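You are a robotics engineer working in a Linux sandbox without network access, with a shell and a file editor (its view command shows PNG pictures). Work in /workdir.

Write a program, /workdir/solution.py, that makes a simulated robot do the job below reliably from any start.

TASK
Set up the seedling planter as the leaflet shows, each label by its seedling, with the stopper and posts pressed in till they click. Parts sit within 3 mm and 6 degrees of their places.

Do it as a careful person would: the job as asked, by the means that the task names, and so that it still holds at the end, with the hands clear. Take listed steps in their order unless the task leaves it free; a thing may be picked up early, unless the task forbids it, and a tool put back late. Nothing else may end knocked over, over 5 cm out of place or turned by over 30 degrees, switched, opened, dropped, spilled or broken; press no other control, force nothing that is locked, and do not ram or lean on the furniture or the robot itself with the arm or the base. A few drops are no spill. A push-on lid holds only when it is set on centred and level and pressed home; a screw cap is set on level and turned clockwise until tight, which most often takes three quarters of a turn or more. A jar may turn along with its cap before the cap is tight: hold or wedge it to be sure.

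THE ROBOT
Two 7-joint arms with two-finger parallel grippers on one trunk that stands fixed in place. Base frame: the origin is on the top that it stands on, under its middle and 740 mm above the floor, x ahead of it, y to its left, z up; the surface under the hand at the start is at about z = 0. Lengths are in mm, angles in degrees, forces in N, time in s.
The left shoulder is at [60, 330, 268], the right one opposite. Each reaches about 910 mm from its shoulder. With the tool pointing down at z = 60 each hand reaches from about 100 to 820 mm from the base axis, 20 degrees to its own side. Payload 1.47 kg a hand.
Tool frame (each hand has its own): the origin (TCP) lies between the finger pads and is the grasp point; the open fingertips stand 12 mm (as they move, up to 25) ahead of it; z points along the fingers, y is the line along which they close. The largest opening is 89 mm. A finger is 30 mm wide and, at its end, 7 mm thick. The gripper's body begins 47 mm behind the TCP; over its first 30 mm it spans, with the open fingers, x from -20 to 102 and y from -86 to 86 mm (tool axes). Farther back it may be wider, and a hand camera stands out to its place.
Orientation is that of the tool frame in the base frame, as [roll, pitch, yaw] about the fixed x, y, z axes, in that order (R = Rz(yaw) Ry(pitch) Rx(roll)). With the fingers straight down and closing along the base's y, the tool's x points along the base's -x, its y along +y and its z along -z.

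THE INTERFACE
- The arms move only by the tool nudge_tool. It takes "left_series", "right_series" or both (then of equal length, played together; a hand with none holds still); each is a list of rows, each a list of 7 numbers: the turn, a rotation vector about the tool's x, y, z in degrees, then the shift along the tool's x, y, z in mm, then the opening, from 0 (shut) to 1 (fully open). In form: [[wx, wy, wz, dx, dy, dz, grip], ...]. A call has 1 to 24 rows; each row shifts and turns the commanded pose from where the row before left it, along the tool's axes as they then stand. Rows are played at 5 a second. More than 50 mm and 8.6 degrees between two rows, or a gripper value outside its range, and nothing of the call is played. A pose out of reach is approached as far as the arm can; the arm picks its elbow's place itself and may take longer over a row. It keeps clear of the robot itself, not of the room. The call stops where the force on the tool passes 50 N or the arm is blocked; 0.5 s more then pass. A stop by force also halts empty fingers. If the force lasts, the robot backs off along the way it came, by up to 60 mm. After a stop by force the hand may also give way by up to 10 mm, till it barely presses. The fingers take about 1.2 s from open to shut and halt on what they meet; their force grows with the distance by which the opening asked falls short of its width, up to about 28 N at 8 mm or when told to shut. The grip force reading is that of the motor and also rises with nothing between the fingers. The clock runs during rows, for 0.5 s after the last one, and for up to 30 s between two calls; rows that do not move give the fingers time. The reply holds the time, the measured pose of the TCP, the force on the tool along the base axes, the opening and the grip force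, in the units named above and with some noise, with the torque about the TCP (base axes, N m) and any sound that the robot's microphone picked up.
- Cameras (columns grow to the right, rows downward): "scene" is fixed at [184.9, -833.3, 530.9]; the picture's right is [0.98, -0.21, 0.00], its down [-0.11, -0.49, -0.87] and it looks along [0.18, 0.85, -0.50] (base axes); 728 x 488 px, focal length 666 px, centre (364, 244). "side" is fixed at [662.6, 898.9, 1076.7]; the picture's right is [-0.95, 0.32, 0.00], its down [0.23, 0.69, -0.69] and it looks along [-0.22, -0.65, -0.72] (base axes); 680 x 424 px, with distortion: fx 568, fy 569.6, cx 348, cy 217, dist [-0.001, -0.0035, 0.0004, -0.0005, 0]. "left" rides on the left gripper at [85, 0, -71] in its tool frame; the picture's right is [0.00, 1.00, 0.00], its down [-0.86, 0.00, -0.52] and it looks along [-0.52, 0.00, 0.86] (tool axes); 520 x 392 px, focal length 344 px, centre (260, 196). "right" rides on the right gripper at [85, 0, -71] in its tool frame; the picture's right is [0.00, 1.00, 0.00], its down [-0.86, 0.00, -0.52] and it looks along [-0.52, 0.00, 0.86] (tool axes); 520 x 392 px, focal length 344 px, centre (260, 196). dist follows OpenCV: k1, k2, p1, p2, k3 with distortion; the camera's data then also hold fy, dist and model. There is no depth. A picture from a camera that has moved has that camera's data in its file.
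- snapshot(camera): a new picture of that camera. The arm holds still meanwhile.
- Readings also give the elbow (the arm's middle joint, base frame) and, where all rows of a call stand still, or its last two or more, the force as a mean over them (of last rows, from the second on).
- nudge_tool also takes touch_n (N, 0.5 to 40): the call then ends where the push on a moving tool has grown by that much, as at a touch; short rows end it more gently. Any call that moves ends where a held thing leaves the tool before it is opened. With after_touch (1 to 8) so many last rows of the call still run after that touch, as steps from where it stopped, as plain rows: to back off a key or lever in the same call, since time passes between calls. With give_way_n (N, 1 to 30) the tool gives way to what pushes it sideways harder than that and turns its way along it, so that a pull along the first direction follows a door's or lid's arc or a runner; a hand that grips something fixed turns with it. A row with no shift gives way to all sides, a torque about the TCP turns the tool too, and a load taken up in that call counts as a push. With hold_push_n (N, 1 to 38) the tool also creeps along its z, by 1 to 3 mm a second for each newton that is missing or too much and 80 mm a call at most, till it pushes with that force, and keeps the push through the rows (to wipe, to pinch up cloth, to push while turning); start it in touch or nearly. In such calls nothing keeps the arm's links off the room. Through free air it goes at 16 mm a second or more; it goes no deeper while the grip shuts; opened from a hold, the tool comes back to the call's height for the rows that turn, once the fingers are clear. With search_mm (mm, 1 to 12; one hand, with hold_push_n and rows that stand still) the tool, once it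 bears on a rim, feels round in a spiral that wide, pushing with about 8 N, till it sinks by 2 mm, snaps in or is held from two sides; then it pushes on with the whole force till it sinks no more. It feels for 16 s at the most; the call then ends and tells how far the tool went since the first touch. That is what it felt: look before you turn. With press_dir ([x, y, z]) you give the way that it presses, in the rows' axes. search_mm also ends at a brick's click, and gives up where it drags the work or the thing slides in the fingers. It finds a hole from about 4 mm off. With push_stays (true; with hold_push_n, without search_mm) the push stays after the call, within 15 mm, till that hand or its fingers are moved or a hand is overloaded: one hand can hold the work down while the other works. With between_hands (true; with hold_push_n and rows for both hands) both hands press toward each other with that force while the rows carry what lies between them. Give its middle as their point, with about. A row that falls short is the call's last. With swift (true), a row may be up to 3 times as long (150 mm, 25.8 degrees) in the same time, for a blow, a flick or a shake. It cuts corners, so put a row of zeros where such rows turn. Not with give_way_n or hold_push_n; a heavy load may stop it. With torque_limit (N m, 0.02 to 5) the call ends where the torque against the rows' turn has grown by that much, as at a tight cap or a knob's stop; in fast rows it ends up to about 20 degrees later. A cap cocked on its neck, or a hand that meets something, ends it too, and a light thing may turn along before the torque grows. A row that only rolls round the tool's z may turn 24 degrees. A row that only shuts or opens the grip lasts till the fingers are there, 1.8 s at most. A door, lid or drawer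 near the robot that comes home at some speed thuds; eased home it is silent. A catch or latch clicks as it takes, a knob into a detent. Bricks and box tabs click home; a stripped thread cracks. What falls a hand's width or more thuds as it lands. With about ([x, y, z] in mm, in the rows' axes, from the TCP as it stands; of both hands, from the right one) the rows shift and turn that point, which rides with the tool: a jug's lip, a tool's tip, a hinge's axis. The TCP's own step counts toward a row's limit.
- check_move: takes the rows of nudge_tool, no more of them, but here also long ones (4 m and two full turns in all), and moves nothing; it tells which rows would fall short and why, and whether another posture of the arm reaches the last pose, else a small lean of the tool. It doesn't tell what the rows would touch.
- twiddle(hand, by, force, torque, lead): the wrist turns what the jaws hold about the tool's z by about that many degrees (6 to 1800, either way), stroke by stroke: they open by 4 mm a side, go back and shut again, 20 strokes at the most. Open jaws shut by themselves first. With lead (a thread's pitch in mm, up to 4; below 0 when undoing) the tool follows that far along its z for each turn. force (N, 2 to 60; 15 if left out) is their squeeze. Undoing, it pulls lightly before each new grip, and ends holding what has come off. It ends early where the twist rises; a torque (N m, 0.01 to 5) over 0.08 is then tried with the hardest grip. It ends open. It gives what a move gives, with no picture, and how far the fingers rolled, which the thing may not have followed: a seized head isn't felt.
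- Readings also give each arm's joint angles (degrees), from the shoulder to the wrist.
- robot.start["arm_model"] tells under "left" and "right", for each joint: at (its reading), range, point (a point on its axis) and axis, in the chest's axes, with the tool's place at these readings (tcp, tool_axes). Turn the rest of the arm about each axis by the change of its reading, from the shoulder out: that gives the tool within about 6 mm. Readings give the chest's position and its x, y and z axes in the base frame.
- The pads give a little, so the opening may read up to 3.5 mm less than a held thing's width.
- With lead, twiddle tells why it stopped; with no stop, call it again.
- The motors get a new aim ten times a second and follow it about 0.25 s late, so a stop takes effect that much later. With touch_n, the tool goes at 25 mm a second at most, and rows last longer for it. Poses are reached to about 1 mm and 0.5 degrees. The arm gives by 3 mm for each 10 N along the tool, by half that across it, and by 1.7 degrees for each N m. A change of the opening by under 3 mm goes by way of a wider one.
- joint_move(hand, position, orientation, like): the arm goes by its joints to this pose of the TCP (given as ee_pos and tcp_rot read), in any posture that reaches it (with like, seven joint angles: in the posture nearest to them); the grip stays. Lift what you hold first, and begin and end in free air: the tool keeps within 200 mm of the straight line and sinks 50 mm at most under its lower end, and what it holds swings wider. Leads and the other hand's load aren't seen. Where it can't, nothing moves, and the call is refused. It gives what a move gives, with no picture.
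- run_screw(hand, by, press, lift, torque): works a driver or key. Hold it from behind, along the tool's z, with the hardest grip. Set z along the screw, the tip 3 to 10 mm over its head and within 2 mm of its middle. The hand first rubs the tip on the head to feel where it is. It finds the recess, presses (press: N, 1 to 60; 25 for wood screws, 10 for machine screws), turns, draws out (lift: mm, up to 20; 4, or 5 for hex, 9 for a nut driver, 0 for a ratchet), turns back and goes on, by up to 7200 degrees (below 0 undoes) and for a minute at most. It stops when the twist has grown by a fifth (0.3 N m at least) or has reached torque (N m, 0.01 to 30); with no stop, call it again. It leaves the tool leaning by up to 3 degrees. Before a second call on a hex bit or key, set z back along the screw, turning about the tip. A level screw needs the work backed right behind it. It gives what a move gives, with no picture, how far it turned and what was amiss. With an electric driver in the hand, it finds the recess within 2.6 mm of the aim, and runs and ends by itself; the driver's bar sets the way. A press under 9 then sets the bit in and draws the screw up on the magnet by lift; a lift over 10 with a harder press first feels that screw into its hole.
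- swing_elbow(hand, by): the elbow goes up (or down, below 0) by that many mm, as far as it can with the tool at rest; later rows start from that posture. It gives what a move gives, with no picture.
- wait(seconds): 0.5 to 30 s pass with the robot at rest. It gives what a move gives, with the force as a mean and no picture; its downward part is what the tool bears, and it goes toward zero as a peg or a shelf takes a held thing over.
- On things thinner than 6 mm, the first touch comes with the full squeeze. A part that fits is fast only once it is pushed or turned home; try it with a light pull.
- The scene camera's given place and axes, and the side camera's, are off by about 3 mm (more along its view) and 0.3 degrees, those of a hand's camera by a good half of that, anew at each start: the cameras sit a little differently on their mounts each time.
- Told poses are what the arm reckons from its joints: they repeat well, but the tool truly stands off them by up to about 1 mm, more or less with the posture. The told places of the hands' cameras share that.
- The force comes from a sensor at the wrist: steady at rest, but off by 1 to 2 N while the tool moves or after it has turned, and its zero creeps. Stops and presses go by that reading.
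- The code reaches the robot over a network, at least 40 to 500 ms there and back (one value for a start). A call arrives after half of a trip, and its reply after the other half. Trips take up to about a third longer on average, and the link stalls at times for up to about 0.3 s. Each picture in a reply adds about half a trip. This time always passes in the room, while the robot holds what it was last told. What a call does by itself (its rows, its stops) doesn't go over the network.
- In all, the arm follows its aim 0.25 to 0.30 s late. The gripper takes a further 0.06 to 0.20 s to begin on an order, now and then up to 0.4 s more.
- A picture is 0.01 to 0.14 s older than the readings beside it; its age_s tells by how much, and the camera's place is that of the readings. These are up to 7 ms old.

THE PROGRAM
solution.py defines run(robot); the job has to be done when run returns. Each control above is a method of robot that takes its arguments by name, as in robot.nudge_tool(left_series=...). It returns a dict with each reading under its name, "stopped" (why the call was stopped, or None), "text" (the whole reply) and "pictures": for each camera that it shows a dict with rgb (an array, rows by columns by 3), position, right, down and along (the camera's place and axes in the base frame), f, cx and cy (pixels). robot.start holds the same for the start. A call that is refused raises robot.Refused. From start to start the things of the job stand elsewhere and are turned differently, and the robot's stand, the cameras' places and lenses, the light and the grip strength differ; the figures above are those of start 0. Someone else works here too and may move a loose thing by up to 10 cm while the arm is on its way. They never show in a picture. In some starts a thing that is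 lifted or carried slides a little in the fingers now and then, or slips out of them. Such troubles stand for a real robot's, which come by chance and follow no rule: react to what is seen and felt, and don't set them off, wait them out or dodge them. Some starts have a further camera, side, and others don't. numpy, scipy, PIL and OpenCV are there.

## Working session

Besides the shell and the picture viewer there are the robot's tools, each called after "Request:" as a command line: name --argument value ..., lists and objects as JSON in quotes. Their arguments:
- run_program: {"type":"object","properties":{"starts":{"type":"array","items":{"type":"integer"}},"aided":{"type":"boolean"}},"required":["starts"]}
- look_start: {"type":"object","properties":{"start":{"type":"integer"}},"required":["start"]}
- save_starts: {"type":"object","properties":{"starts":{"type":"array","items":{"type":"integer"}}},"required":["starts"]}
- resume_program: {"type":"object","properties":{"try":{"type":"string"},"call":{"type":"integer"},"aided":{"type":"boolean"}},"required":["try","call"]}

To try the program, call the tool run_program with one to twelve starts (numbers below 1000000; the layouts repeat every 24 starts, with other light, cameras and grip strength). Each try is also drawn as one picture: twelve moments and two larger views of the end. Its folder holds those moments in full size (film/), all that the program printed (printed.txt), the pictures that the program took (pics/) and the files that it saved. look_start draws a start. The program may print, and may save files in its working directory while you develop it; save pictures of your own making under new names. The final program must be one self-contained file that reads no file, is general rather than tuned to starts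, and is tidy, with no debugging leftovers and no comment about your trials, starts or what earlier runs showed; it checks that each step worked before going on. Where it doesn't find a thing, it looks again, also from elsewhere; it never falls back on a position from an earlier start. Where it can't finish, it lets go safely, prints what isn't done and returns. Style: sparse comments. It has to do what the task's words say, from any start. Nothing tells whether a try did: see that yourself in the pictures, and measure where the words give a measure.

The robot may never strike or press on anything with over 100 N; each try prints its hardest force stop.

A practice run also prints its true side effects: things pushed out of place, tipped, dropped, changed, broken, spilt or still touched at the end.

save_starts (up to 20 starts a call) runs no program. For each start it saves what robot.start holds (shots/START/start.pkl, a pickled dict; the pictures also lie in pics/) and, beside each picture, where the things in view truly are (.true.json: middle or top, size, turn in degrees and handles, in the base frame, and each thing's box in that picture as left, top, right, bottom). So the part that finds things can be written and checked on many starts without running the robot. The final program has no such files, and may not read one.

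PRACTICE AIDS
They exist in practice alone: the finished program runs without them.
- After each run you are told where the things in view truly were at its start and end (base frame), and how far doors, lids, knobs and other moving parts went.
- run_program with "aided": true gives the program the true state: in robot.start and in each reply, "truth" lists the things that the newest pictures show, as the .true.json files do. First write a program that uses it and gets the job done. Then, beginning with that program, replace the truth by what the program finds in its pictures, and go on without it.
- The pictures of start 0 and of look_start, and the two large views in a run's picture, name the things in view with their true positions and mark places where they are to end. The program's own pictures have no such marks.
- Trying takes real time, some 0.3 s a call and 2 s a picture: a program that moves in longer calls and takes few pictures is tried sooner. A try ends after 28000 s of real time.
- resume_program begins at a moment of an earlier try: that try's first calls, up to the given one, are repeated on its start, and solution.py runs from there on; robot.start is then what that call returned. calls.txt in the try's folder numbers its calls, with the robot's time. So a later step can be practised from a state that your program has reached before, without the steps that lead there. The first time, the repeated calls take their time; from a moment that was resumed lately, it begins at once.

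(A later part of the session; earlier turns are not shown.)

Request:
run_program --starts '[130,131,132,133,134,135,136,137,138,139]' --aided false

```text
start 130: the program ran to its end; ended at 1400 s after 807 calls; force stops 0; side effects: none; picture: runs/019_start130/film.png
truly, at the start (base frame, mm): planter trough middle [329.0, 104.0, 38.0], turned 91.0 degrees; planter deck middle [486.0, 59.0, 11.0], turned 94.0 degrees; net cup middle [114.0, 0.0, 26.0], turned 160.0 degrees; basil seedling middle [276.0, -237.0, 44.0], turned 88.0 degrees; basil label middle [438.0, -300.0, 26.0], turned -90.0 degrees; net cup middle [586.0, -144.0, 26.0], turned -40.0 degrees; radish seedling middle [274.0, -378.0, 44.0], turned -97.0 degrees; radish label middle [438.0, -140.0, 26.0], turned -90.0 degrees; net cup middle [206.0, -170.0, 26.0], turned 90.0 degrees; squash seedling middle [355.0, -183.0, 44.0], turned 39.0 degrees; squash label middle [438.0, -220.0, 26.0], turned -90.0 degrees; grow light bar middle [210.0, 70.0, 10.0], turned -87.0 degrees; filler stopper middle [300.0, 535.0, 12.0], turned -4.0 degrees; lamp post middle [202.0, 455.0, 95.0], turned -101.0 degrees; lamp post middle [265.0, 443.0, 95.0], turned -101.0 degrees; label holder middle [438.0, -220.0, 9.0], turned -90.0 degrees
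truly, at the end (base frame, mm): planter trough middle [326.0, 103.0, 38.0], turned 91.0 degrees; planter deck middle [326.0, 104.0, 69.0], turned 91.0 degrees; net cup middle [313.0, 157.0, 54.0], turned 160.0 degrees; basil seedling middle [314.0, 7.0, 76.0], turned 103.0 degrees; basil label middle [364.0, 7.0, 88.0], turned 90.0 degrees; net cup middle [314.0, 81.0, 54.0], turned -131.0 degrees; radish seedling middle [313.0, 81.0, 76.0], turned -36.0 degrees; radish label middle [364.0, 82.0, 88.0], turned -90.0 degrees; net cup middle [314.0, 7.0, 54.0], turned -27.0 degrees; squash seedling middle [313.0, 157.0, 76.0], turned 100.0 degrees; squash label middle [363.0, 157.0, 88.0], turned 91.0 degrees; grow light bar middle [326.0, 103.0, 233.0], turned -89.0 degrees; filler stopper middle [312.0, 218.0, 71.0], turned -123.0 degrees; lamp post middle [328.0, -54.0, 151.0], turned -177.0 degrees; lamp post middle [325.0, 260.0, 151.0], turned -105.0 degrees

start 131: the program ran to its end; ended at 778 s after 558 calls; force stops 0; side effects: none; picture: runs/019_start131/film.png
truly, at the start (base frame, mm): planter trough middle [405.0, -2.0, 38.0], turned 94.0 degrees; planter deck middle [339.0, 244.0, 11.0], turned -1.0 degrees; net cup middle [616.0, -304.0, 26.0], turned 0.0 degrees; basil seedling middle [251.0, -282.0, 44.0], turned -78.0 degrees; basil label middle [410.0, -440.0, 26.0], turned -86.0 degrees; net cup middle [177.0, -381.0, 26.0], turned 32.0 degrees; radish seedling middle [156.0, -251.0, 44.0], turned -25.0 degrees; radish label middle [400.0, -280.0, 26.0], turned -86.0 degrees; net cup middle [211.0, -515.0, 26.0], turned -44.0 degrees; squash seedling middle [320.0, -245.0, 44.0], turned 123.0 degrees; squash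 label middle [405.0, -360.0, 26.0], turned -86.0 degrees; grow light bar middle [183.0, -33.0, 10.0], turned -104.0 degrees; filler stopper middle [177.0, 330.0, 12.0], turned -90.0 degrees; lamp post middle [380.0, 418.0, 95.0], turned -94.0 degrees; lamp post middle [445.0, 413.0, 95.0], turned -94.0 degrees; label holder middle [405.0, -360.0, 9.0], turned -86.0 degrees
truly, at the end (base frame, mm): planter trough middle [406.0, -2.0, 38.0], turned 94.0 degrees; planter deck middle [405.0, -1.0, 69.0], turned 94.0 degrees; net cup middle [389.0, 52.0, 54.0], turned 64.0 degrees; basil seedling middle [400.0, -99.0, 76.0], turned -43.0 degrees; basil label middle [450.0, -95.0, 88.0], turned 95.0 degrees; net cup middle [394.0, -23.0, 54.0], turned 66.0 degrees; radish seedling middle [394.0, -23.0, 76.0], turned 10.0 degrees; radish label middle [445.0, -20.0, 88.0], turned 95.0 degrees; net cup middle [401.0, -99.0, 54.0], turned 35.0 degrees; squash seedling middle [389.0, 52.0, 76.0], turned 158.0 degrees; squash label middle [439.0, 55.0, 88.0], turned 94.0 degrees; grow light bar middle [406.0, -2.0, 233.0], turned -86.0 degrees; filler stopper middle [384.0, 112.0, 71.0], turned -175.0 degrees; lamp post middle [418.0, -158.0, 151.0], turned -160.0 degrees; lamp post middle [394.0, 155.0, 151.0], turned -116.0 degrees

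start 132: the program ran to its end; ended at 1000 s after 663 calls; force stops 0; side effects: none; picture: runs/019_start132/film.png
truly, at the start (base frame, mm): planter trough middle [340.0, 196.0, 38.0], turned -86.0 degrees; planter deck middle [461.0, 467.0, 11.0], turned -5.0 degrees; net cup middle [81.0, 69.0, 26.0], turned -6.0 degrees; basil seedling middle [357.0, -118.0, 44.0], turned 2.0 degrees; basil label middle [415.0, -190.0, 26.0], turned -100.0 degrees; net cup middle [80.0, -132.0, 26.0], turned 42.0 degrees; radish seedling middle [327.0, -276.0, 44.0], turned -169.0 degrees; radish label middle [444.0, -33.0, 26.0], turned -100.0 degrees; net cup middle [216.0, -113.0, 26.0], turned -132.0 degrees; squash seedling middle [303.0, -53.0, 44.0], turned -160.0 degrees; squash label middle [429.0, -112.0, 26.0], turned -100.0 degrees; grow light bar middle [198.0, 212.0, 10.0], turned -101.0 degrees; filler stopper middle [214.0, 610.0, 12.0], turned 52.0 degrees; lamp post middle [414.0, 626.0, 95.0], turned -108.0 degrees; lamp post middle [476.0, 606.0, 95.0], turned -108.0 degrees; label holder middle [429.0, -112.0, 9.0], turned -100.0 degrees
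truly, at the end (base frame, mm): planter trough middle [338.0, 194.0, 38.0], turned -87.0 degrees; planter deck middle [338.0, 195.0, 69.0], turned -87.0 degrees; net cup middle [354.0, 143.0, 54.0], turned -62.0 degrees; basil seedling middle [346.0, 292.0, 76.0], turned 51.0 degrees; basil label middle [295.0, 290.0, 88.0], turned -87.0 degrees; net cup middle [345.0, 292.0, 54.0], turned -165.0 degrees; radish seedling middle [349.0, 217.0, 76.0], turned -90.0 degrees; radish label middle [299.0, 215.0, 88.0], turned -87.0 degrees; net cup middle [349.0, 218.0, 54.0], turned 40.0 degrees; squash seedling middle [354.0, 144.0, 76.0], turned -143.0 degrees; squash label middle [304.0, 140.0, 88.0], turned -86.0 degrees; grow light bar middle [338.0, 195.0, 233.0], turned -87.0 degrees; filler stopper middle [357.0, 82.0, 71.0], turned -76.0 degrees; lamp post middle [329.0, 351.0, 151.0], turned -146.0 degrees; lamp post middle [347.0, 37.0, 151.0], turned -132.0 degrees

start 133: the program ran to its end; ended at 995 s after 627 calls; force stops 0; side effects: none; picture: runs/019_start133/film.png
truly, at the start (base frame, mm): planter trough middle [410.0, 13.0, 38.0], turned 100.0 degrees; planter deck middle [428.0, 275.0, 11.0], turned -2.0 degrees; net cup middle [329.0, -311.0, 26.0], turned -20.0 degrees; basil seedling middle [169.0, -315.0, 44.0], turned -24.0 degrees; basil label middle [461.0, -387.0, 26.0], turned -95.0 degrees; net cup middle [169.0, -228.0, 26.0], turned 82.0 degrees; radish seedling middle [345.0, -412.0, 44.0], turned 162.0 degrees; radish label middle [476.0, -227.0, 26.0], turned -95.0 degrees; net cup middle [242.0, -378.0, 26.0], turned -105.0 degrees; squash seedling middle [254.0, -287.0, 44.0], turned 5.0 degrees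; squash label middle [468.0, -307.0, 26.0], turned -95.0 degrees; grow light bar middle [145.0, 77.0, 10.0], turned -71.0 degrees; filler stopper middle [263.0, 456.0, 12.0], turned 82.0 degrees; lamp post middle [439.0, 422.0, 95.0], turned -98.0 degrees; lamp post middle [503.0, 413.0, 95.0], turned -98.0 degrees; leaflet middle [643.0, -118.0, 133.0], turned -97.0 degrees
truly, at the end (base frame, mm): planter trough middle [411.0, 13.0, 38.0], turned 100.0 degrees; planter deck middle [410.0, 13.0, 69.0], turned 101.0 degrees; net cup middle [389.0, 63.0, 54.0], turned 21.0 degrees; basil seedling middle [416.0, -84.0, 76.0], turned 62.0 degrees; basil label middle [466.0, -75.0, 88.0], turned 101.0 degrees; net cup middle [402.0, -11.0, 54.0], turned 32.0 degrees; radish seedling middle [401.0, -11.0, 76.0], turned -82.0 degrees; radish label middle [452.0, -1.0, 88.0], turned 101.0 degrees; net cup middle [416.0, -84.0, 54.0], turned -34.0 degrees; squash seedling middle [388.0, 63.0, 76.0], turned 30.0 degrees; squash label middle [438.0, 73.0, 88.0], turned 101.0 degrees; grow light bar middle [411.0, 13.0, 233.0], turned -80.0 degrees; filler stopper middle [377.0, 123.0, 71.0], turned -179.0 degrees; lamp post middle [439.0, -142.0, 151.0], turned -155.0 degrees; lamp post middle [382.0, 167.0, 151.0], turned -109.0 degrees

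start 134: the program ran to its end; ended at 903 s after 615 calls; force stops 0; side effects: none; picture: runs/019_start134/film.png
truly, at the start (base frame, mm): planter trough middle [344.0, -97.0, 38.0], turned -90.0 degrees; planter deck middle [395.0, 166.0, 11.0], turned 4.0 degrees; net cup middle [144.0, -114.0, 26.0], turned 137.0 degrees; basil seedling middle [338.0, -399.0, 44.0], turned -51.0 degrees; basil label middle [434.0, -540.0, 26.0], turned -96.0 degrees; net cup middle [460.0, -231.0, 26.0], turned -143.0 degrees; radish seedling middle [296.0, -504.0, 44.0], turned -22.0 degrees; radish label middle [452.0, -380.0, 26.0], turned -96.0 degrees; net cup middle [174.0, -428.0, 26.0], turned 44.0 degrees; squash seedling middle [331.0, -311.0, 44.0], turned 103.0 degrees; squash label middle [443.0, -460.0, 26.0], turned -96.0 degrees; grow light bar middle [243.0, -149.0, 10.0], turned -90.0 degrees; filler stopper middle [387.0, 377.0, 12.0], turned 155.0 degrees; lamp post middle [387.0, 295.0, 95.0], turned -103.0 degrees; lamp post middle [450.0, 280.0, 95.0], turned -103.0 degrees; label holder middle [443.0, -460.0, 9.0], turned -96.0 degrees
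truly, at the end (base frame, mm): planter trough middle [344.0, -97.0, 38.0], turned -90.0 degrees; planter deck middle [344.0, -96.0, 69.0], turned -90.0 degrees; net cup middle [356.0, 1.0, 54.0], turned -178.0 degrees; basil seedling middle [356.0, 2.0, 76.0], turned 55.0 degrees; basil label middle [305.0, 1.0, 88.0], turned -90.0 degrees; net cup middle [356.0, -149.0, 54.0], turned -143.0 degrees; radish seedling middle [356.0, -74.0, 76.0], turned 99.0 degrees; radish label middle [306.0, -74.0, 88.0], turned -90.0 degrees; net cup middle [356.0, -74.0, 54.0], turned 89.0 degrees; squash seedling middle [355.0, -149.0, 76.0], turned 103.0 degrees; squash label middle [306.0, -149.0, 88.0], turned -90.0 degrees; grow light bar middle [344.0, -96.0, 233.0], turned -90.0 degrees; filler stopper middle [356.0, -210.0, 71.0], turned -115.0 degrees; lamp post middle [343.0, 60.0, 151.0], turned -135.0 degrees; lamp post middle [344.0, -254.0, 151.0], turned -105.0 degrees

start 135: the program ran to its end; ended at 1117 s after 645 calls; force stops 0; side effects: none; picture: runs/019_start135/film.png
truly, at the start (base frame, mm): planter trough middle [378.0, 190.0, 38.0], turned -78.0 degrees; planter deck middle [276.0, 487.0, 11.0], turned 180.0 degrees; net cup middle [339.0, -209.0, 26.0], turned 92.0 degrees; basil seedling middle [343.0, -123.0, 44.0], turned 100.0 degrees; basil label middle [505.0, -210.0, 26.0], turned -72.0 degrees; net cup middle [104.0, 51.0, 26.0], turned 31.0 degrees; radish seedling middle [275.0, -95.0, 44.0], turned 65.0 degrees; radish label middle [454.0, -58.0, 26.0], turned -72.0 degrees; net cup middle [73.0, -179.0, 26.0], turned 163.0 degrees; squash seedling middle [356.0, -65.0, 44.0], turned -91.0 degrees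; squash label middle [479.0, -134.0, 26.0], turned -72.0 degrees; grow light bar middle [229.0, 209.0, 10.0], turned -90.0 degrees; filler stopper middle [298.0, 659.0, 12.0], turned 41.0 degrees; lamp post middle [325.0, 589.0, 95.0], turned -87.0 degrees; lamp post middle [390.0, 592.0, 95.0], turned -87.0 degrees; label holder middle [479.0, -134.0, 9.0], turned -72.0 degrees
truly, at the end (base frame, mm): planter trough middle [378.0, 190.0, 38.0], turned -78.0 degrees; planter deck middle [378.0, 190.0, 69.0], turned -78.0 degrees; net cup middle [370.0, 288.0, 54.0], turned -161.0 degrees; basil seedling middle [370.0, 287.0, 76.0], turned 142.0 degrees; basil label middle [321.0, 277.0, 88.0], turned -78.0 degrees; net cup middle [386.0, 214.0, 54.0], turned 43.0 degrees; radish seedling middle [386.0, 213.0, 76.0], turned -6.0 degrees; radish label middle [337.0, 204.0, 88.0], turned -78.0 degrees; net cup middle [402.0, 140.0, 54.0], turned -80.0 degrees; squash seedling middle [401.0, 140.0, 76.0], turned -65.0 degrees; squash label middle [352.0, 131.0, 88.0], turned -78.0 degrees; grow light bar middle [379.0, 190.0, 233.0], turned -78.0 degrees; filler stopper middle [414.0, 81.0, 71.0], turned -112.0 degrees; lamp post middle [345.0, 343.0, 151.0], turned -125.0 degrees; lamp post middle [412.0, 36.0, 151.0], turned -152.0 degrees

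start 136: the program ran to its end; ended at 952 s after 614 calls; force stops 0; side effects: none; picture: runs/019_start136/film.png
truly, at the start (base frame, mm): planter trough middle [332.0, 203.0, 38.0], turned -92.0 degrees; planter deck middle [493.0, 280.0, 11.0], turned -92.0 degrees; net cup middle [258.0, -86.0, 26.0], turned -56.0 degrees; basil seedling middle [343.0, -149.0, 44.0], turned -170.0 degrees; basil label middle [508.0, -102.0, 26.0], turned -104.0 degrees; net cup middle [165.0, -75.0, 26.0], turned -162.0 degrees; radish seedling middle [419.0, -218.0, 44.0], turned 110.0 degrees; radish label middle [547.0, 53.0, 26.0], turned -104.0 degrees; net cup middle [86.0, 105.0, 26.0], turned 108.0 degrees; squash seedling middle [443.0, -81.0, 44.0], turned -69.0 degrees; squash label middle [528.0, -24.0, 26.0], turned -104.0 degrees; grow light bar middle [217.0, 232.0, 10.0], turned 93.0 degrees; filler stopper middle [288.0, 639.0, 12.0], turned -179.0 degrees; lamp post middle [301.0, 464.0, 95.0], turned -99.0 degrees; lamp post middle [365.0, 454.0, 95.0], turned -99.0 degrees; label holder middle [528.0, -24.0, 9.0], turned -104.0 degrees
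truly, at the end (base frame, mm): planter trough middle [332.0, 204.0, 38.0], turned -92.0 degrees; planter deck middle [331.0, 205.0, 69.0], turned -92.0 degrees; net cup middle [342.0, 151.0, 54.0], turned 15.0 degrees; basil seedling middle [347.0, 300.0, 76.0], turned -86.0 degrees; basil label middle [296.0, 303.0, 88.0], turned -92.0 degrees; net cup middle [347.0, 301.0, 54.0], turned -150.0 degrees; radish seedling middle [345.0, 227.0, 76.0], turned 167.0 degrees; radish label middle [294.0, 228.0, 88.0], turned -91.0 degrees; net cup middle [345.0, 226.0, 54.0], turned 75.0 degrees; squash seedling middle [343.0, 151.0, 76.0], turned 33.0 degrees; squash label middle [292.0, 153.0, 88.0], turned -92.0 degrees; grow light bar middle [332.0, 203.0, 233.0], turned 88.0 degrees; filler stopper middle [340.0, 90.0, 71.0], turned 29.0 degrees; lamp post middle [336.0, 361.0, 151.0], turned -107.0 degrees; lamp post middle [327.0, 47.0, 151.0], turned -129.0 degrees

start 137: the program ran to its end; ended at 970 s after 662 calls; force stops 0; side effects: none; picture: runs/019_start137/film.png
truly, at the start (base frame, mm): planter trough middle [380.0, 185.0, 38.0], turned -87.0 degrees; planter deck middle [447.0, 485.0, 11.0], turned -6.0 degrees; net cup middle [58.0, 98.0, 26.0], turned 121.0 degrees; basil seedling middle [365.0, -108.0, 44.0], turned -101.0 degrees; basil label middle [424.0, -200.0, 26.0], turned -94.0 degrees; net cup middle [530.0, -197.0, 26.0], turned 68.0 degrees; radish seedling middle [247.0, -216.0, 44.0], turned -160.0 degrees; radish label middle [435.0, -40.0, 26.0], turned -94.0 degrees; net cup middle [136.0, -90.0, 26.0], turned -137.0 degrees; squash seedling middle [278.0, -82.0, 44.0], turned -81.0 degrees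; squash label middle [430.0, -120.0, 26.0], turned -94.0 degrees; grow light bar middle [262.0, 173.0, 10.0], turned -88.0 degrees; filler stopper middle [216.0, 559.0, 12.0], turned -63.0 degrees; lamp post middle [401.0, 624.0, 95.0], turned -82.0 degrees; lamp post middle [466.0, 633.0, 95.0], turned -82.0 degrees; label holder middle [430.0, -120.0, 9.0], turned -94.0 degrees
truly, at the end (base frame, mm): planter trough middle [380.0, 184.0, 38.0], turned -87.0 degrees; planter deck middle [380.0, 184.0, 69.0], turned -87.0 degrees; net cup middle [388.0, 282.0, 54.0], turned 76.0 degrees; basil seedling middle [388.0, 282.0, 76.0], turned -97.0 degrees; basil label middle [337.0, 279.0, 88.0], turned -87.0 degrees; net cup middle [395.0, 132.0, 54.0], turned 72.0 degrees; radish seedling middle [391.0, 207.0, 76.0], turned -111.0 degrees; radish label middle [341.0, 204.0, 88.0], turned -87.0 degrees; net cup middle [391.0, 207.0, 54.0], turned -75.0 degrees; squash seedling middle [396.0, 132.0, 76.0], turned -77.0 degrees; squash label middle [345.0, 130.0, 88.0], turned -87.0 degrees; grow light bar middle [380.0, 184.0, 233.0], turned -87.0 degrees; filler stopper middle [398.0, 71.0, 71.0], turned 165.0 degrees; lamp post middle [371.0, 341.0, 151.0], turned -102.0 degrees; lamp post middle [388.0, 28.0, 151.0], turned -177.0 degrees

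start 138: the program ran to its end; ended at 927 s after 644 calls; force stops 0; side effects: none; picture: runs/019_start138/film.png
truly, at the start (base frame, mm): planter trough middle [405.0, -16.0, 38.0], turned -89.0 degrees; planter deck middle [320.0, 247.0, 11.0], turned 3.0 degrees; net cup middle [565.0, -378.0, 26.0], turned -69.0 degrees; basil seedling middle [255.0, -390.0, 44.0], turned -128.0 degrees; basil label middle [418.0, -434.0, 26.0], turned -88.0 degrees; net cup middle [263.0, -254.0, 26.0], turned 63.0 degrees; radish seedling middle [235.0, -484.0, 44.0], turned 116.0 degrees; radish label middle [412.0, -275.0, 26.0], turned -88.0 degrees; net cup middle [517.0, -208.0, 26.0], turned 66.0 degrees; squash seedling middle [353.0, -315.0, 44.0], turned -19.0 degrees; squash label middle [415.0, -355.0, 26.0], turned -88.0 degrees; grow light bar middle [234.0, -18.0, 10.0], turned 115.0 degrees; filler stopper middle [202.0, 398.0, 12.0], turned -2.0 degrees; lamp post middle [362.0, 401.0, 95.0], turned -90.0 degrees; lamp post middle [427.0, 400.0, 95.0], turned -90.0 degrees; label holder middle [415.0, -355.0, 9.0], turned -88.0 degrees
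truly, at the end (base frame, mm): planter trough middle [405.0, -17.0, 38.0], turned -89.0 degrees; planter deck middle [404.0, -17.0, 69.0], turned -89.0 degrees; net cup middle [416.0, 5.0, 54.0], turned -54.0 degrees; basil seedling middle [415.0, 80.0, 76.0], turned -143.0 degrees; basil label middle [365.0, 79.0, 88.0], turned -90.0 degrees; net cup middle [415.0, 80.0, 54.0], turned 63.0 degrees; radish seedling middle [416.0, 5.0, 76.0], turned -153.0 degrees; radish label middle [366.0, 4.0, 88.0], turned -89.0 degrees; net cup middle [417.0, -70.0, 54.0], turned 81.0 degrees; squash seedling middle [417.0, -71.0, 76.0], turned 58.0 degrees; squash label middle [367.0, -71.0, 88.0], turned 91.0 degrees; grow light bar middle [405.0, -17.0, 233.0], turned 91.0 degrees; filler stopper middle [418.0, -131.0, 71.0], turned 59.0 degrees; lamp post middle [402.0, 140.0, 151.0], turned -119.0 degrees; lamp post middle [407.0, -174.0, 151.0], turned -149.0 degrees

start 139: the program ran to its end; ended at 782 s after 544 calls; force stops 0; side effects: none; picture: runs/019_start139/film.png
truly, at the start (base frame, mm): planter trough middle [311.0, -156.0, 38.0], turned -84.0 degrees; planter deck middle [258.0, 135.0, 11.0], turned 179.0 degrees; net cup middle [102.0, -453.0, 26.0], turned 48.0 degrees; basil seedling middle [200.0, -463.0, 44.0], turned 10.0 degrees; basil label middle [444.0, -536.0, 26.0], turned -92.0 degrees; net cup middle [96.0, -592.0, 26.0], turned 32.0 degrees; radish seedling middle [254.0, -563.0, 44.0], turned -159.0 degrees; radish label middle [449.0, -376.0, 26.0], turned -92.0 degrees; net cup middle [357.0, -557.0, 26.0], turned -60.0 degrees; squash seedling middle [323.0, -375.0, 44.0], turned -108.0 degrees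; squash label middle [447.0, -456.0, 26.0], turned -92.0 degrees; grow light bar middle [165.0, -155.0, 10.0], turned -83.0 degrees; filler stopper middle [256.0, 318.0, 12.0], turned -54.0 degrees; lamp post middle [267.0, 233.0, 95.0], turned -90.0 degrees; lamp post middle [332.0, 233.0, 95.0], turned -90.0 degrees; leaflet middle [593.0, -91.0, 133.0], turned -100.0 degrees
truly, at the end (base frame, mm): planter trough middle [311.0, -156.0, 38.0], turned -84.0 degrees; planter deck middle [311.0, -156.0, 69.0], turned -84.0 degrees; net cup middle [329.0, -207.0, 54.0], turned 112.0 degrees; basil seedling middle [314.0, -58.0, 76.0], turned 76.0 degrees; basil label middle [264.0, -63.0, 88.0], turned -85.0 degrees; net cup middle [314.0, -58.0, 54.0], turned 142.0 degrees; radish seedling middle [321.0, -132.0, 76.0], turned -33.0 degrees; radish label middle [271.0, -137.0, 88.0], turned -85.0 degrees; net cup middle [321.0, -132.0, 54.0], turned -55.0 degrees; squash seedling middle [329.0, -207.0, 76.0], turned 63.0 degrees; squash label middle [278.0, -212.0, 88.0], turned -84.0 degrees; grow light bar middle [312.0, -156.0, 233.0], turned -84.0 degrees; filler stopper middle [334.0, -268.0, 71.0], turned -3.0 degrees; lamp post middle [296.0, 0.0, 151.0], turned -85.0 degrees; lamp post middle [327.0, -312.0, 151.0], turned -115.0 degrees
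```

```bash
cd /workdir && cp -r src src_bak8 && python3 st2.py 019 | cut -c1-400; for f in runs/019*/printed.txt; do echo $f $(grep -c "heard: .*\(click\|snap\)" $f) $(grep -c thud $f) $(grep -v '^ *$' $f | tail -1); done; grep -h "heard" runs/019_start131/printed.txt | cut -c1-250; ls runs/019_start131 runs/019_start131/film
```

```text
019_start130
   basil label : Prr <slipped out.> S94=1.24 z25 t1 Prr S125=1.42 z87 t1
   radish label : Prr <slipped out.> S153=1.01 z3 t90 S158=0.64 z10 t1 P- Qw37 Plr <was laid down for a better> S177=1.32 z2 t90 Plr S212=1.22 z88 t1
   light bar : Prr <does not look seated.> S272=1.78 z233 t0
019_start131
019_start132
   deck : Pll <slipped out.> S20=1.39 z11 t0 Pll <slipped out.> S43=1.38 z11 t0 Pll
019_start133
   stopper : Pll <stopper is not where it wa> S29=1.94 z12 t1 Pll <stopper slipped out.> S51=1.89 z12 t177 Plr
019_start134
   stopper : Plr <stopper is not where it wa> S29=1.82 z12 t178 Plr
019_start135
   radish label : Pll <slipped out.> S108=1.61 z26 t0 Pll S139=1.27 z87 t0
019_start136
   deck : Pll <it does not go in.>
   light bar : Pll R <left arm finds no way to [>
019_start137
   deck : S40=1.13 z43 t0 Pll
019_start138
   squash label : Prr <slipped out.> S116=1.49 z29 t35 Prr S148=0.86 z88 t1 S152=0.82 z88 t1 S156=1.01 z88 t0
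019_start139
   stopper : Prr <right arm finds no way to > Pll
   light bar : Pll <left arm finds no way to [> <left arm finds no way to [> <left arm finds no way to [> Prr <left arm finds no way to [> <left arm finds no way to [> <left arm finds no way to [> <left arm finds no way to [> Prr <left arm finds no way to [>
runs/019_start130/printed.txt 3 1 The planter is set up.
runs/019_start131/printed.txt 3 0 The planter is set up.
runs/019_start132/printed.txt 3 0 The planter is set up.
runs/019_start133/printed.txt 3 1 The planter is set up.
runs/019_start134/printed.txt 3 0 The planter is set up.
runs/019_start135/printed.txt 3 0 The planter is set up.
runs/019_start136/printed.txt 3 0 The planter is set up.
runs/019_start137/printed.txt 3 0 The planter is set up.
runs/019_start138/printed.txt 3 0 The planter is set up.
runs/019_start139/printed.txt 3 0 The planter is set up.
  # 216.4 nudge l 6x[0. 0. 0. 0. 0. 0.] g0 {'hold_push_n': 3, 'search_mm': 4} -> [386.3, 104.2, 100.1] [179.8, 30.5, -85.4] F[0.5, -0.2, 0.5] T[0.02, 0.05, 0.02] o26.0/27.4  ['the left tool went since the first touch: [0.0, -0.2, -0.8]', 'heard: snap
  # 653.0 nudge l 9x[ 0.1 -0.   0.   0.1  0.3 21. ] g0 {'touch_n': 4} -> [393.8, 155.1, 218.9] [180.0, 0.1, -26.0] F[-0.1, -0.1, -2.2] T[-0.01, -0.06, 0.0] o16.0/28.0  ['heard: snap', "stopped in row 8 (left hand): the force on the tool changed by as
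  # 693.1 nudge l 9x[-0.   0.1  0.2 -0.3  0.2 21. ] g0 {'touch_n': 4} -> [417.6, -158.4, 218.9] [-180.0, 0.1, -55.1] F[-0.3, 0.6, 0.3] T[-0.04, -0.05, -0.02] o16.0/28.5  ['heard: snap', "stopped in row 9 (left hand): the force on the tool changed by 
runs/019_start131:
calls.txt
film
film.png
log.pkl
pics
printed.txt
solution.py

runs/019_start131/film:
00_0s.png
01_23s.png
02_56s.png
03_79s.png
04_146s.png
05_186s.png
06_259s.png
07_321s.png
08_444s.png
09_557s.png
10_722s.png
11_778s.png
```

View /workdir/runs/019_start130/film.png

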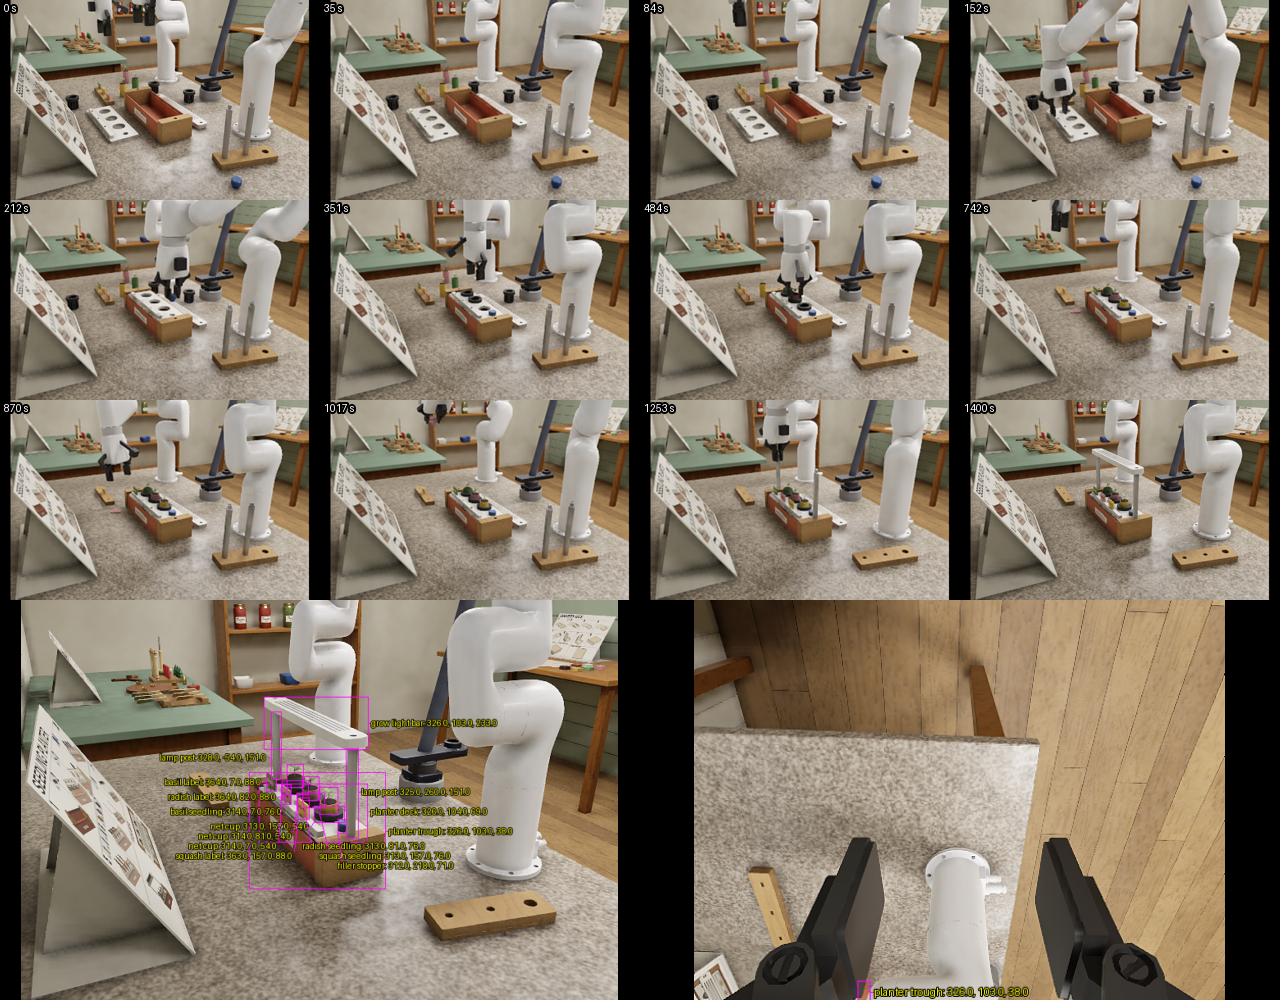

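```bash
cd /workdir; n=$(grep -n "PLAN .* BAR" runs/019_start139/printed.txt | head -1 | cut -d: -f1); sed -n "$((n-8)),$((n+48))p" runs/019_start139/printed.txt | sed 's/F\[.*\] o/ o/' | cut -c1-200
```

```text
  # 659.5 nudge l 11x[-0.   0.  -0.   0.2  0.1 27. ] g0 {'touch_n': 4} -> [296.4, -0.6, 218.0] [180.0, 0.2, -39.0]  o16.0/28.1  ['heard: snap', "stopped in row 11 (left hand): the force on the tool ch
  # 660.7 nudge l 1x[0. 0. 0. 0. 0. 0.] g27  -> [296.4, -0.5, 219.0] [180.0, 0.2, -39.0]  o26.5/0.1  
  # 662.5 nudge l 6x[ -0.    0.    0.   -0.2  -0.3 -62. ] g27  -> [296.4, -0.6, 280.9] [180.0, 0.1, -39.0]  o26.9/0.0  
  # 663.6 wait l []  -> [296.5, -0.6, 280.7] [180.0, 0.2, -39.0]  o26.9/0.1  
PIC 70 left call 480
FIT 139 measure TROUGH [70] 2 [0.4 0.  0.1] [ 0.  -0.  -0.1] 0.89 16
FIT 140 check POST [70] 0.8 [-0.  -0.  -0.8] [ 0.4 -0.3  0. ] 0.89 33
The post is in place.
PLAN 141 BAR left c13 g1 w44 r24 t0 left c4 g1 w44 r80 t0
  # 667.1 joint l [ 423.2 -156.1  329.9]  -> [422.9, -156.4, 329.8] [180.0, -0.1, -0.2]  o26.9/0.0 [52. 29.  2. 61. -1. 90. 54.] 
  # 668.1 wait l []  -> [422.7, -156.1, 330.1] [180.0, -0.1, -0.3]  o26.9/0.2  
PIC 71 left call 483
  # 670.8 joint l [241.7 -42.8 410.9]  -> [241.2, -42.8, 410.9] [-179.3, -1.9, -90.3]  o26.9/0.1 [ 66. -12.  -1. 100.  -0.  90. -26.] 
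  # 673.1 joint l [ 200.1 -156.1  329.9]  -> [199.4, -156.3, 330.0] [179.8, 0.0, 179.8]  o26.9/0.1 [  70.    6.    4.   94.   -0.   81. -106.] 
  # 674.2 wait l []  -> [199.6, -155.9, 330.2] [179.9, 0.1, 180.0]  o26.5/0.0  
PIC 72 left call 487
FIT 142 measure TROUGH [71, 72] 2 [-0.3 -0.2  0. ] [-0.   0.   0.1] 0.78 84
  # 675.7 nudge l 1x[0. 0. 0. 0. 0. 0.] g62  -> [199.6, -155.9, 330.1] [179.9, 0.1, 180.0]  o62.4/0.1  
  # 679.5 joint l [180.2 -66.9 410.9]  -> [180.8, -67.3, 410.6] [179.3, -2.0, -47.7]  o62.8/0.1 [ 70. -12.   2. 100.   0.  90.  25.] 
  # 681.5 joint l [ 156.1 -132.5  246.9]  -> [156.1, -132.8, 247.2] [-173.2, 8.3, 23.5]  o62.8/0.1 [102.   5. -29. 108.  12.  74.  92.] 
  # 683.6 joint l [ 163.6 -154.7  166.5]  -> [163.6, -154.9, 167.2] [-180.0, 0.1, 97.1]  o62.4/0.1 [141.  21. -69. 116.  23.  58. 158.] 
  # 684.7 wait l []  -> [163.5, -154.3, 166.3] [-180.0, 0.2, 97.1]  o62.4/0.0  
PIC 73 left call 493
FIT 143 measure BAR [73] 2 [0.6 0.1 0.1] [-0.  -0.  -0.2] 1.0 95
  # 686.1 nudge l 4x[ 0.  -0.   0.2  0.3  0.6 74.2] g62  -> [164.3, -154.1, 92.0] [-180.0, 0.0, 97.2]  o62.4/0.1  
  # 687.9 nudge l 6x[ 0.  -0.  -0.   0.1  0.  30. ] g62 {'touch_n': 5} -> [164.2, -154.2, 61.9] [-179.9, 0.1, 97.1]  o62.4/0.0  
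  # 689.0 wait l []  -> [164.1, -154.2, 62.1] [-179.9, 0.1, 97.1]  o62.4/0.1  
PIC 74 left call 497
FIT 144 measure BAR [74] 2 [0.  0.  0.2] [0. 0. 0.] 1.0 68
  # 689.9 nudge l 1x[ 0.   0.  -0.   0.   0.   8.8] g62  -> [164.2, -154.5, 53.4] [-180.0, 0.1, 97.1]  o62.4/0.0  
  # 690.9 wait l []  -> [164.0, -154.4, 53.5] [-179.9, 0.1, 97.1]  o62.4/0.1  
  # 691.7 nudge l 1x[-0.  -0.   0.1 -0.2  0.1  2. ] g62  -> [164.0, -154.3, 51.4] [-179.9, 0.1, 96.6]  o62.4/0.0  
  # 692.7 wait l []  -> [164.1, -154.3, 51.6] [-179.9, 0.1, 96.6]  o62.4/0.1  
  # 693.5 nudge l 1x[-0.  -0.  -0.1 -0.3 -0.   2. ] g62  -> [164.0, -154.4, 49.0] [-179.9, 0.1, 96.6]  o62.4/0.1  
  # 694.6 wait l []  -> [164.1, -154.5, 49.2] [-179.9, 0.1, 96.6]  o62.4/0.1  
  # 695.4 nudge l 1x[-0.1 -0.  -0.3 -0.8  0.2  2.8] g62 {'touch_n': 5} -> [164.2, -156.0, 47.2] [-179.9, 0.1, 97.1]  o62.4/0.1  
  # 696.9 nudge l 5x[-0.  0. -0.  0. -0. 18.] g62 {'touch_n': 3} -> [164.6, -156.2, 28.5] [-179.9, 0.2, 97.1]  o62.4/0.1  
  # 698.9 nudge l 1x[0. 0. 0. 0. 0. 0.] g0  -> [164.6, -156.1, 28.3] [-179.9, 0.2, 97.1]  o44.1/27.6  
  # 700.5 nudge l 5x[ -0.   0.  -0.  -0.   0. -20.] g0  -> [164.5, -155.8, 48.9] [-179.9, 0.2, 97.1]  o44.1/27.6  
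  # 702.6 nudge l 8x[   0.1    0.     0.     0.3   -0.  -118.7] g0  -> [164.1, -155.3, 167.0] [-179.9, 0.1, 97.1]  o44.1/26.7  
Setting the light bar: the left arm finds no way to [ 311. -155.  312.].
FIT 145 measure TROUGH [] 2 [0. 0. 0.] [-0.  0. -0.] 0.0 0
Setting the light bar: the left arm finds no way to [ 311. -155.  312.].
FIT 146 measure TROUGH [] 2 [0. 0. 0.] [-0.  0. -0.] 0.0 0
Setting the light bar: the left arm finds no way to [ 311. -155.  312.].
FIT 147 measure TROUGH [] 2 [0. 0. 0.] [-0.  0. -0.] 0.0 0
PLAN 148 BAR right c6 g0 w44 r26 t0 right c3 g0 w44 r80 t0
Setting the light bar: the left arm finds no way to [279. 120. 166.].
FIT 149 measure TROUGH [] 2 [0. 0. 0.] [-0.  0. -0.] 0.0 0
Setting the light bar: the left arm finds no way to [ 311. -155.  312.].
FIT 150 measure TROUGH [] 2 [0. 0. 0.] [-0.  0. -0.] 0.0 0
Setting the light bar: the left arm finds no way to [ 311. -155.  312.].
FIT 151 measure TROUGH [] 2 [0. 0. 0.] [-0.  0. -0.] 0.0 0
Setting the light bar: the left arm finds no way to [ 312. -158.  312.].
FIT 152 measure TROUGH [] 2 [0. 0. 0.] [-0.  0. -0.] 0.0 0
PLAN 153 BAR right c6 g0 w44 r26 t0 right c3 g0 w44 r80 t0
Setting the light bar: the left arm finds no way to [281. 120. 166.].
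```

```bash
cd /workdir && n=$(grep -n "PLAN 153" runs/019_start139/printed.txt | head -1 | cut -d: -f1); sed -n "$((n)),$((n+14))p" runs/019_start139/printed.txt | sed 's/F\[.*\] o/ o/' | cut -c1-200; for r in 019_start139 019_start136 018_start122 018_start128; do echo == $r; n=$(grep -n "finds no way" runs/$r/printed.txt | head -1 | cut -d: -f1); sed -n "$((n-4)),$((n+6))p" runs/$r/printed.txt | sed 's/F\[.*\] o/ o/' | cut -c1-260; done; grep -c "finds no way" runs/01[6789]*/printed.txt | grep -v ":0"
```

```text
PLAN 153 BAR right c6 g0 w44 r26 t0 right c3 g0 w44 r80 t0
Setting the light bar: the left arm finds no way to [281. 120. 166.].
FIT 154 measure TROUGH [] 2 [0. 0. 0.] [-0.  0. -0.] 0.0 0
  # 734.4 joint l [ 311.9 -157.8  312.3]  -> [312.4, -157.9, 312.5] [-179.7, 0.2, 96.0]  o44.1/27.0 [ 90.  16. -33.  85.   9.  81. 153.] 
  # 735.5 wait l []  -> [312.2, -157.7, 312.2] [-179.7, 0.2, 96.1]  o44.1/27.4  
PIC 75 left call 511
FIT 155 fitted BAR [75] 0.6 [ 0.  -0.4  0.2] [ 0.   0.  -0.1] 0.91 42
FIT 156 fitted BAR [75] 2 [ 0.  -0.4  0.3] [ 0.   0.2 -0.1] 0.91 42
FIT 157 measure TROUGH [75] 2 [0. 0. 0.] [-0.  0. -0.] 0.0 0
LOWER BAR left [0 0] [ 311.5 -156.3  222.9] tool [ 312.1 -157.7  250.5]
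  # 736.8 nudge l 2x[-0.2  0.1  0.2  0.3 -0.2 27. ] g0  -> [311.1, -157.2, 285.2] [-180.0, -0.1, 95.6]  o44.1/27.5  
  # 737.6 nudge l 1x[ 0. -0. -0.  0.  0. 12.] g0  -> [311.3, -157.5, 273.0] [-180.0, -0.3, 95.5]  o44.1/27.1  
  # 738.6 wait l []  -> [311.5, -157.5, 273.7] [179.9, -0.2, 95.5]  o44.1/26.7  
  # 739.4 nudge l 1x[ 0.1 -0.2 -0.2 -0.2  0.4  2. ] g0  -> [312.5, -158.0, 271.2] [-179.7, 0.1, 96.1]  o44.1/27.4  
  # 740.4 wait l []  -> [312.3, -158.1, 271.3] [-179.7, 0.1, 96.0]  o44.1/27.4  
== 019_start139
FIT 23 check DECK [20] 0.8 [-0.4 -0.1 -0.1] [-0.3 -0.1 -0.2] 0.87 71
The deck is in place.
PLAN 24 STOPPER right c16 g0 w26 r23 t0 right c7 g0 w26 r13 t0
  # 164.4 nudge r 1x[0. 0. 0. 0. 0. 0.] g44  -> [287.4, -158.6, 174.0] [-176.9, -0.3, 95.5]  o43.7/0.1  
Setting the stopper: the right arm finds no way to [256. 319. 149.].
PLAN 25 STOPPER left c13 g2 w26 r24 t15 left c12 g2 w26 r10 t15
  # 169.8 nudge l 1x[0. 0. 0. 0. 0. 0.] g44  -> [70.2, 719.3, 439.9] [179.9, -0.3, 87.9]  o44.1/0.1  
  # 171.9 joint r [ 383.5 -483.4  311.3]  -> [383.9, -484.3, 311.8] [-178.2, 0.5, 4.3]  o43.7/0.1 [-27. -22.   1. 125.   2.  79. -31.] 
  # 174.2 joint r [  70.  -720.   440.3]  -> [69.5, -719.8, 440.5] [180.0, -0.1, -88.2]  o43.7/0.0 [-85. -13.  -3.  96.  -1.  97.   0.] 
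  # 177.2 joint l [281.9 545.  303.7]  -> [281.8, 545.8, 303.6] [172.8, -3.1, -24.8]  o44.1/0.1 [-48. -28.   0. 130.   5.  84. -74.] 
  # 179.4 joint l [257.5 320.4 151.4]  -> [257.2, 320.6, 151.8] [-179.9, -14.9, -134.6]  o44.1/0.0 [  -7.  -43.   -0.  164.   10.   71. -146.] 
== 019_start136
  # 880.8 nudge l 5x[  0.   -0.    0.  -10.1   0.1 -17.3] g0  -> [209.8, 225.1, 56.4] [-169.7, 29.8, -87.1]  o45.6/26.8  
  # 883.3 nudge l 9x[   0.2    0.    -0.   -60.9   -0.2 -103.8] g0  -> [190.5, 226.6, 174.9] [-169.8, 29.8, -87.1]  o45.6/27.1  
  # 885.3 joint l [192.3 225.8 174.5]  -> [192.3, 226.5, 174.5] [-169.8, 29.9, -87.1]  o45.6/27.3 [ 66. -42.   0. 162. -19.  86. -17.] 
  # REFUSED joint_move left [220.8 203.  332.4] [  40.  -55.   -1.  141.   -1.   94. -141.] it found no way there; nothing moved
Setting the light bar: the left arm finds no way to [346. 209. 321.].
  # 889.7 joint l [224.3 189.7 386.4]  -> [224.6, 189.8, 386.2] [-166.5, 31.5, -86.9]  o45.6/27.1 [ 64. -34.   4. 124. -23. 114. -29.] 
  # 891.4 joint l [192.  226.6 560.6]  -> [191.6, 226.5, 561.4] [-169.7, 30.0, -86.9]  o45.6/27.1 [ 60. -26.   8.  86. -27. 142. -42.] 
  # 893.4 joint l [444.1 203.2 560.6]  -> [443.8, 203.7, 560.7] [179.8, 0.0, 0.1]  o45.6/26.8 [ 19.   7.  -1.  50.   0. 124.  18.] 
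  # 895.0 joint l [467.  195.7 461.4]  -> [466.7, 195.7, 461.2] [179.8, -0.1, 0.1]  o45.6/27.0 [ 19.  -4.  -0.  83.   0. 101.  18.] 
  # 896.5 joint l [444.1 203.2 331. ]  -> [444.1, 203.8, 331.1] [179.7, -0.1, 0.1]  o45.6/26.7 [ 18. -15.  -0. 115.   0.  79.  18.] 
  # 897.7 wait l []  -> [444.3, 203.7, 331.1] [179.8, 0.0, 0.1]  o45.6/26.9  
== 018_start122
  # 645.2 nudge r 5x[ 0.  -0.   0.   4.7 -0.  17.4] g70 {'touch_n': 3} -> [32.7, -171.7, 67.6] [-180.0, 15.2, 135.0]  o70.7/0.1  
  # 647.4 nudge r 1x[0. 0. 0. 0. 0. 0.] g0  -> [32.7, -171.8, 67.5] [-180.0, 15.2, 135.0]  o52.8/26.8  
  # 649.3 nudge r 5x[  0.   -0.    0.   -5.2   0.  -19.3] g0  -> [32.6, -171.3, 88.0] [-180.0, 15.1, 135.0]  o52.8/26.9  
  # 651.6 nudge r 7x[  0.   -0.    0.  -24.8   0.  -92.2] g0  -> [32.8, -171.7, 183.4] [-180.0, 15.2, 135.0]  o52.8/26.7  
Setting the net cup: the right arm finds no way to [374. 206. 184.].
Setting the net cup: the right arm finds no way to [374. 206. 184.].
  # 656.2 joint r [113.1  34.7 296.8]  -> [113.6, 35.3, 296.8] [173.1, 4.7, 46.7]  o52.8/26.9 [107. -16. -21. 120.  -8.  84.  42.] 
  # 658.3 joint r [377.3 206.  184.6]  -> [377.5, 206.0, 184.6] [-179.9, 15.4, -26.9]  o52.8/26.8 [54. 34.  1. 78. 16. 72. 76.] 
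  # 659.7 wait r []  -> [377.4, 205.9, 184.4] [-179.9, 15.4, -26.8]  o52.8/27.0  
PIC 63 right call 338
FIT 115 fitted CUP [63] 0.6 [-0.3 -0.   0.9] [-0.1  0.3  0. ] 0.79 41
== 018_start128
  # REFUSED joint_move right [100.3 -39.8 170.5] [ 50. -66.  35. 176.  61.  49. -57.] it found no way there; nothing moved
  # 1208.9 joint r [193.7  62.4 410.7]  -> [193.9, 62.6, 411.2] [178.6, -1.4, 124.1]  o61.5/0.2 [ 68. -12.   2. 100.   1.  90. -54.] 
  # 1210.8 joint r [100.3 -39.8 349.7]  -> [100.1, -39.7, 350.1] [-179.7, -30.0, 94.9]  o61.5/0.1 [ 39. -67.  18. 150.  39.  76. -48.] 
  # REFUSED joint_move right [100.3 -39.8 170.5] [ 50. -66.  35. 176.  61.  49. -57.] it found no way there; nothing moved
Setting the light bar: the right arm finds no way to [100. -40. 171.].
PLAN 277 BAR left c33 g9 w44 r40 t18 left c12 g9 w44 r52 t15
  # 1216.1 joint r [ 376.9 -328.3  421.9]  -> [377.3, -329.0, 422.2] [-171.6, -15.2, 6.6]  o61.5/0.1 [-23. -40.   8. 123.  19.  86. -23.] 
  # 1218.1 joint r [  70.  -720.   439.7]  -> [68.6, -719.6, 439.9] [-179.8, -0.1, -88.4]  o61.5/0.0 [-86. -13.  -3.  96.  -0.  97.   0.] 
  # 1221.1 joint l [478.1 518.5 390.5]  -> [477.6, 519.5, 390.1] [-179.7, 0.1, 44.2]  o26.9/0.1 [-28.  -2.   4.  93.  -0.  90.  20.] 
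  # 1223.8 joint l [459.6  -2.4 330.3]  -> [460.5, -1.8, 330.5] [179.9, -0.2, 0.1]  o26.9/0.1 [39.  8.  1. 90. -0. 81. 40.] 
  # 1225.0 wait l []  -> [460.4, -1.9, 330.3] [179.9, -0.2, 0.1]  o26.9/0.0  
runs/016_start98/printed.txt:1
runs/017_start117/printed.txt:1
runs/018_start122/printed.txt:2
runs/018_start123/printed.txt:14
runs/018_start128/printed.txt:1
runs/019_start136/printed.txt:1
runs/019_start139/printed.txt:9
```

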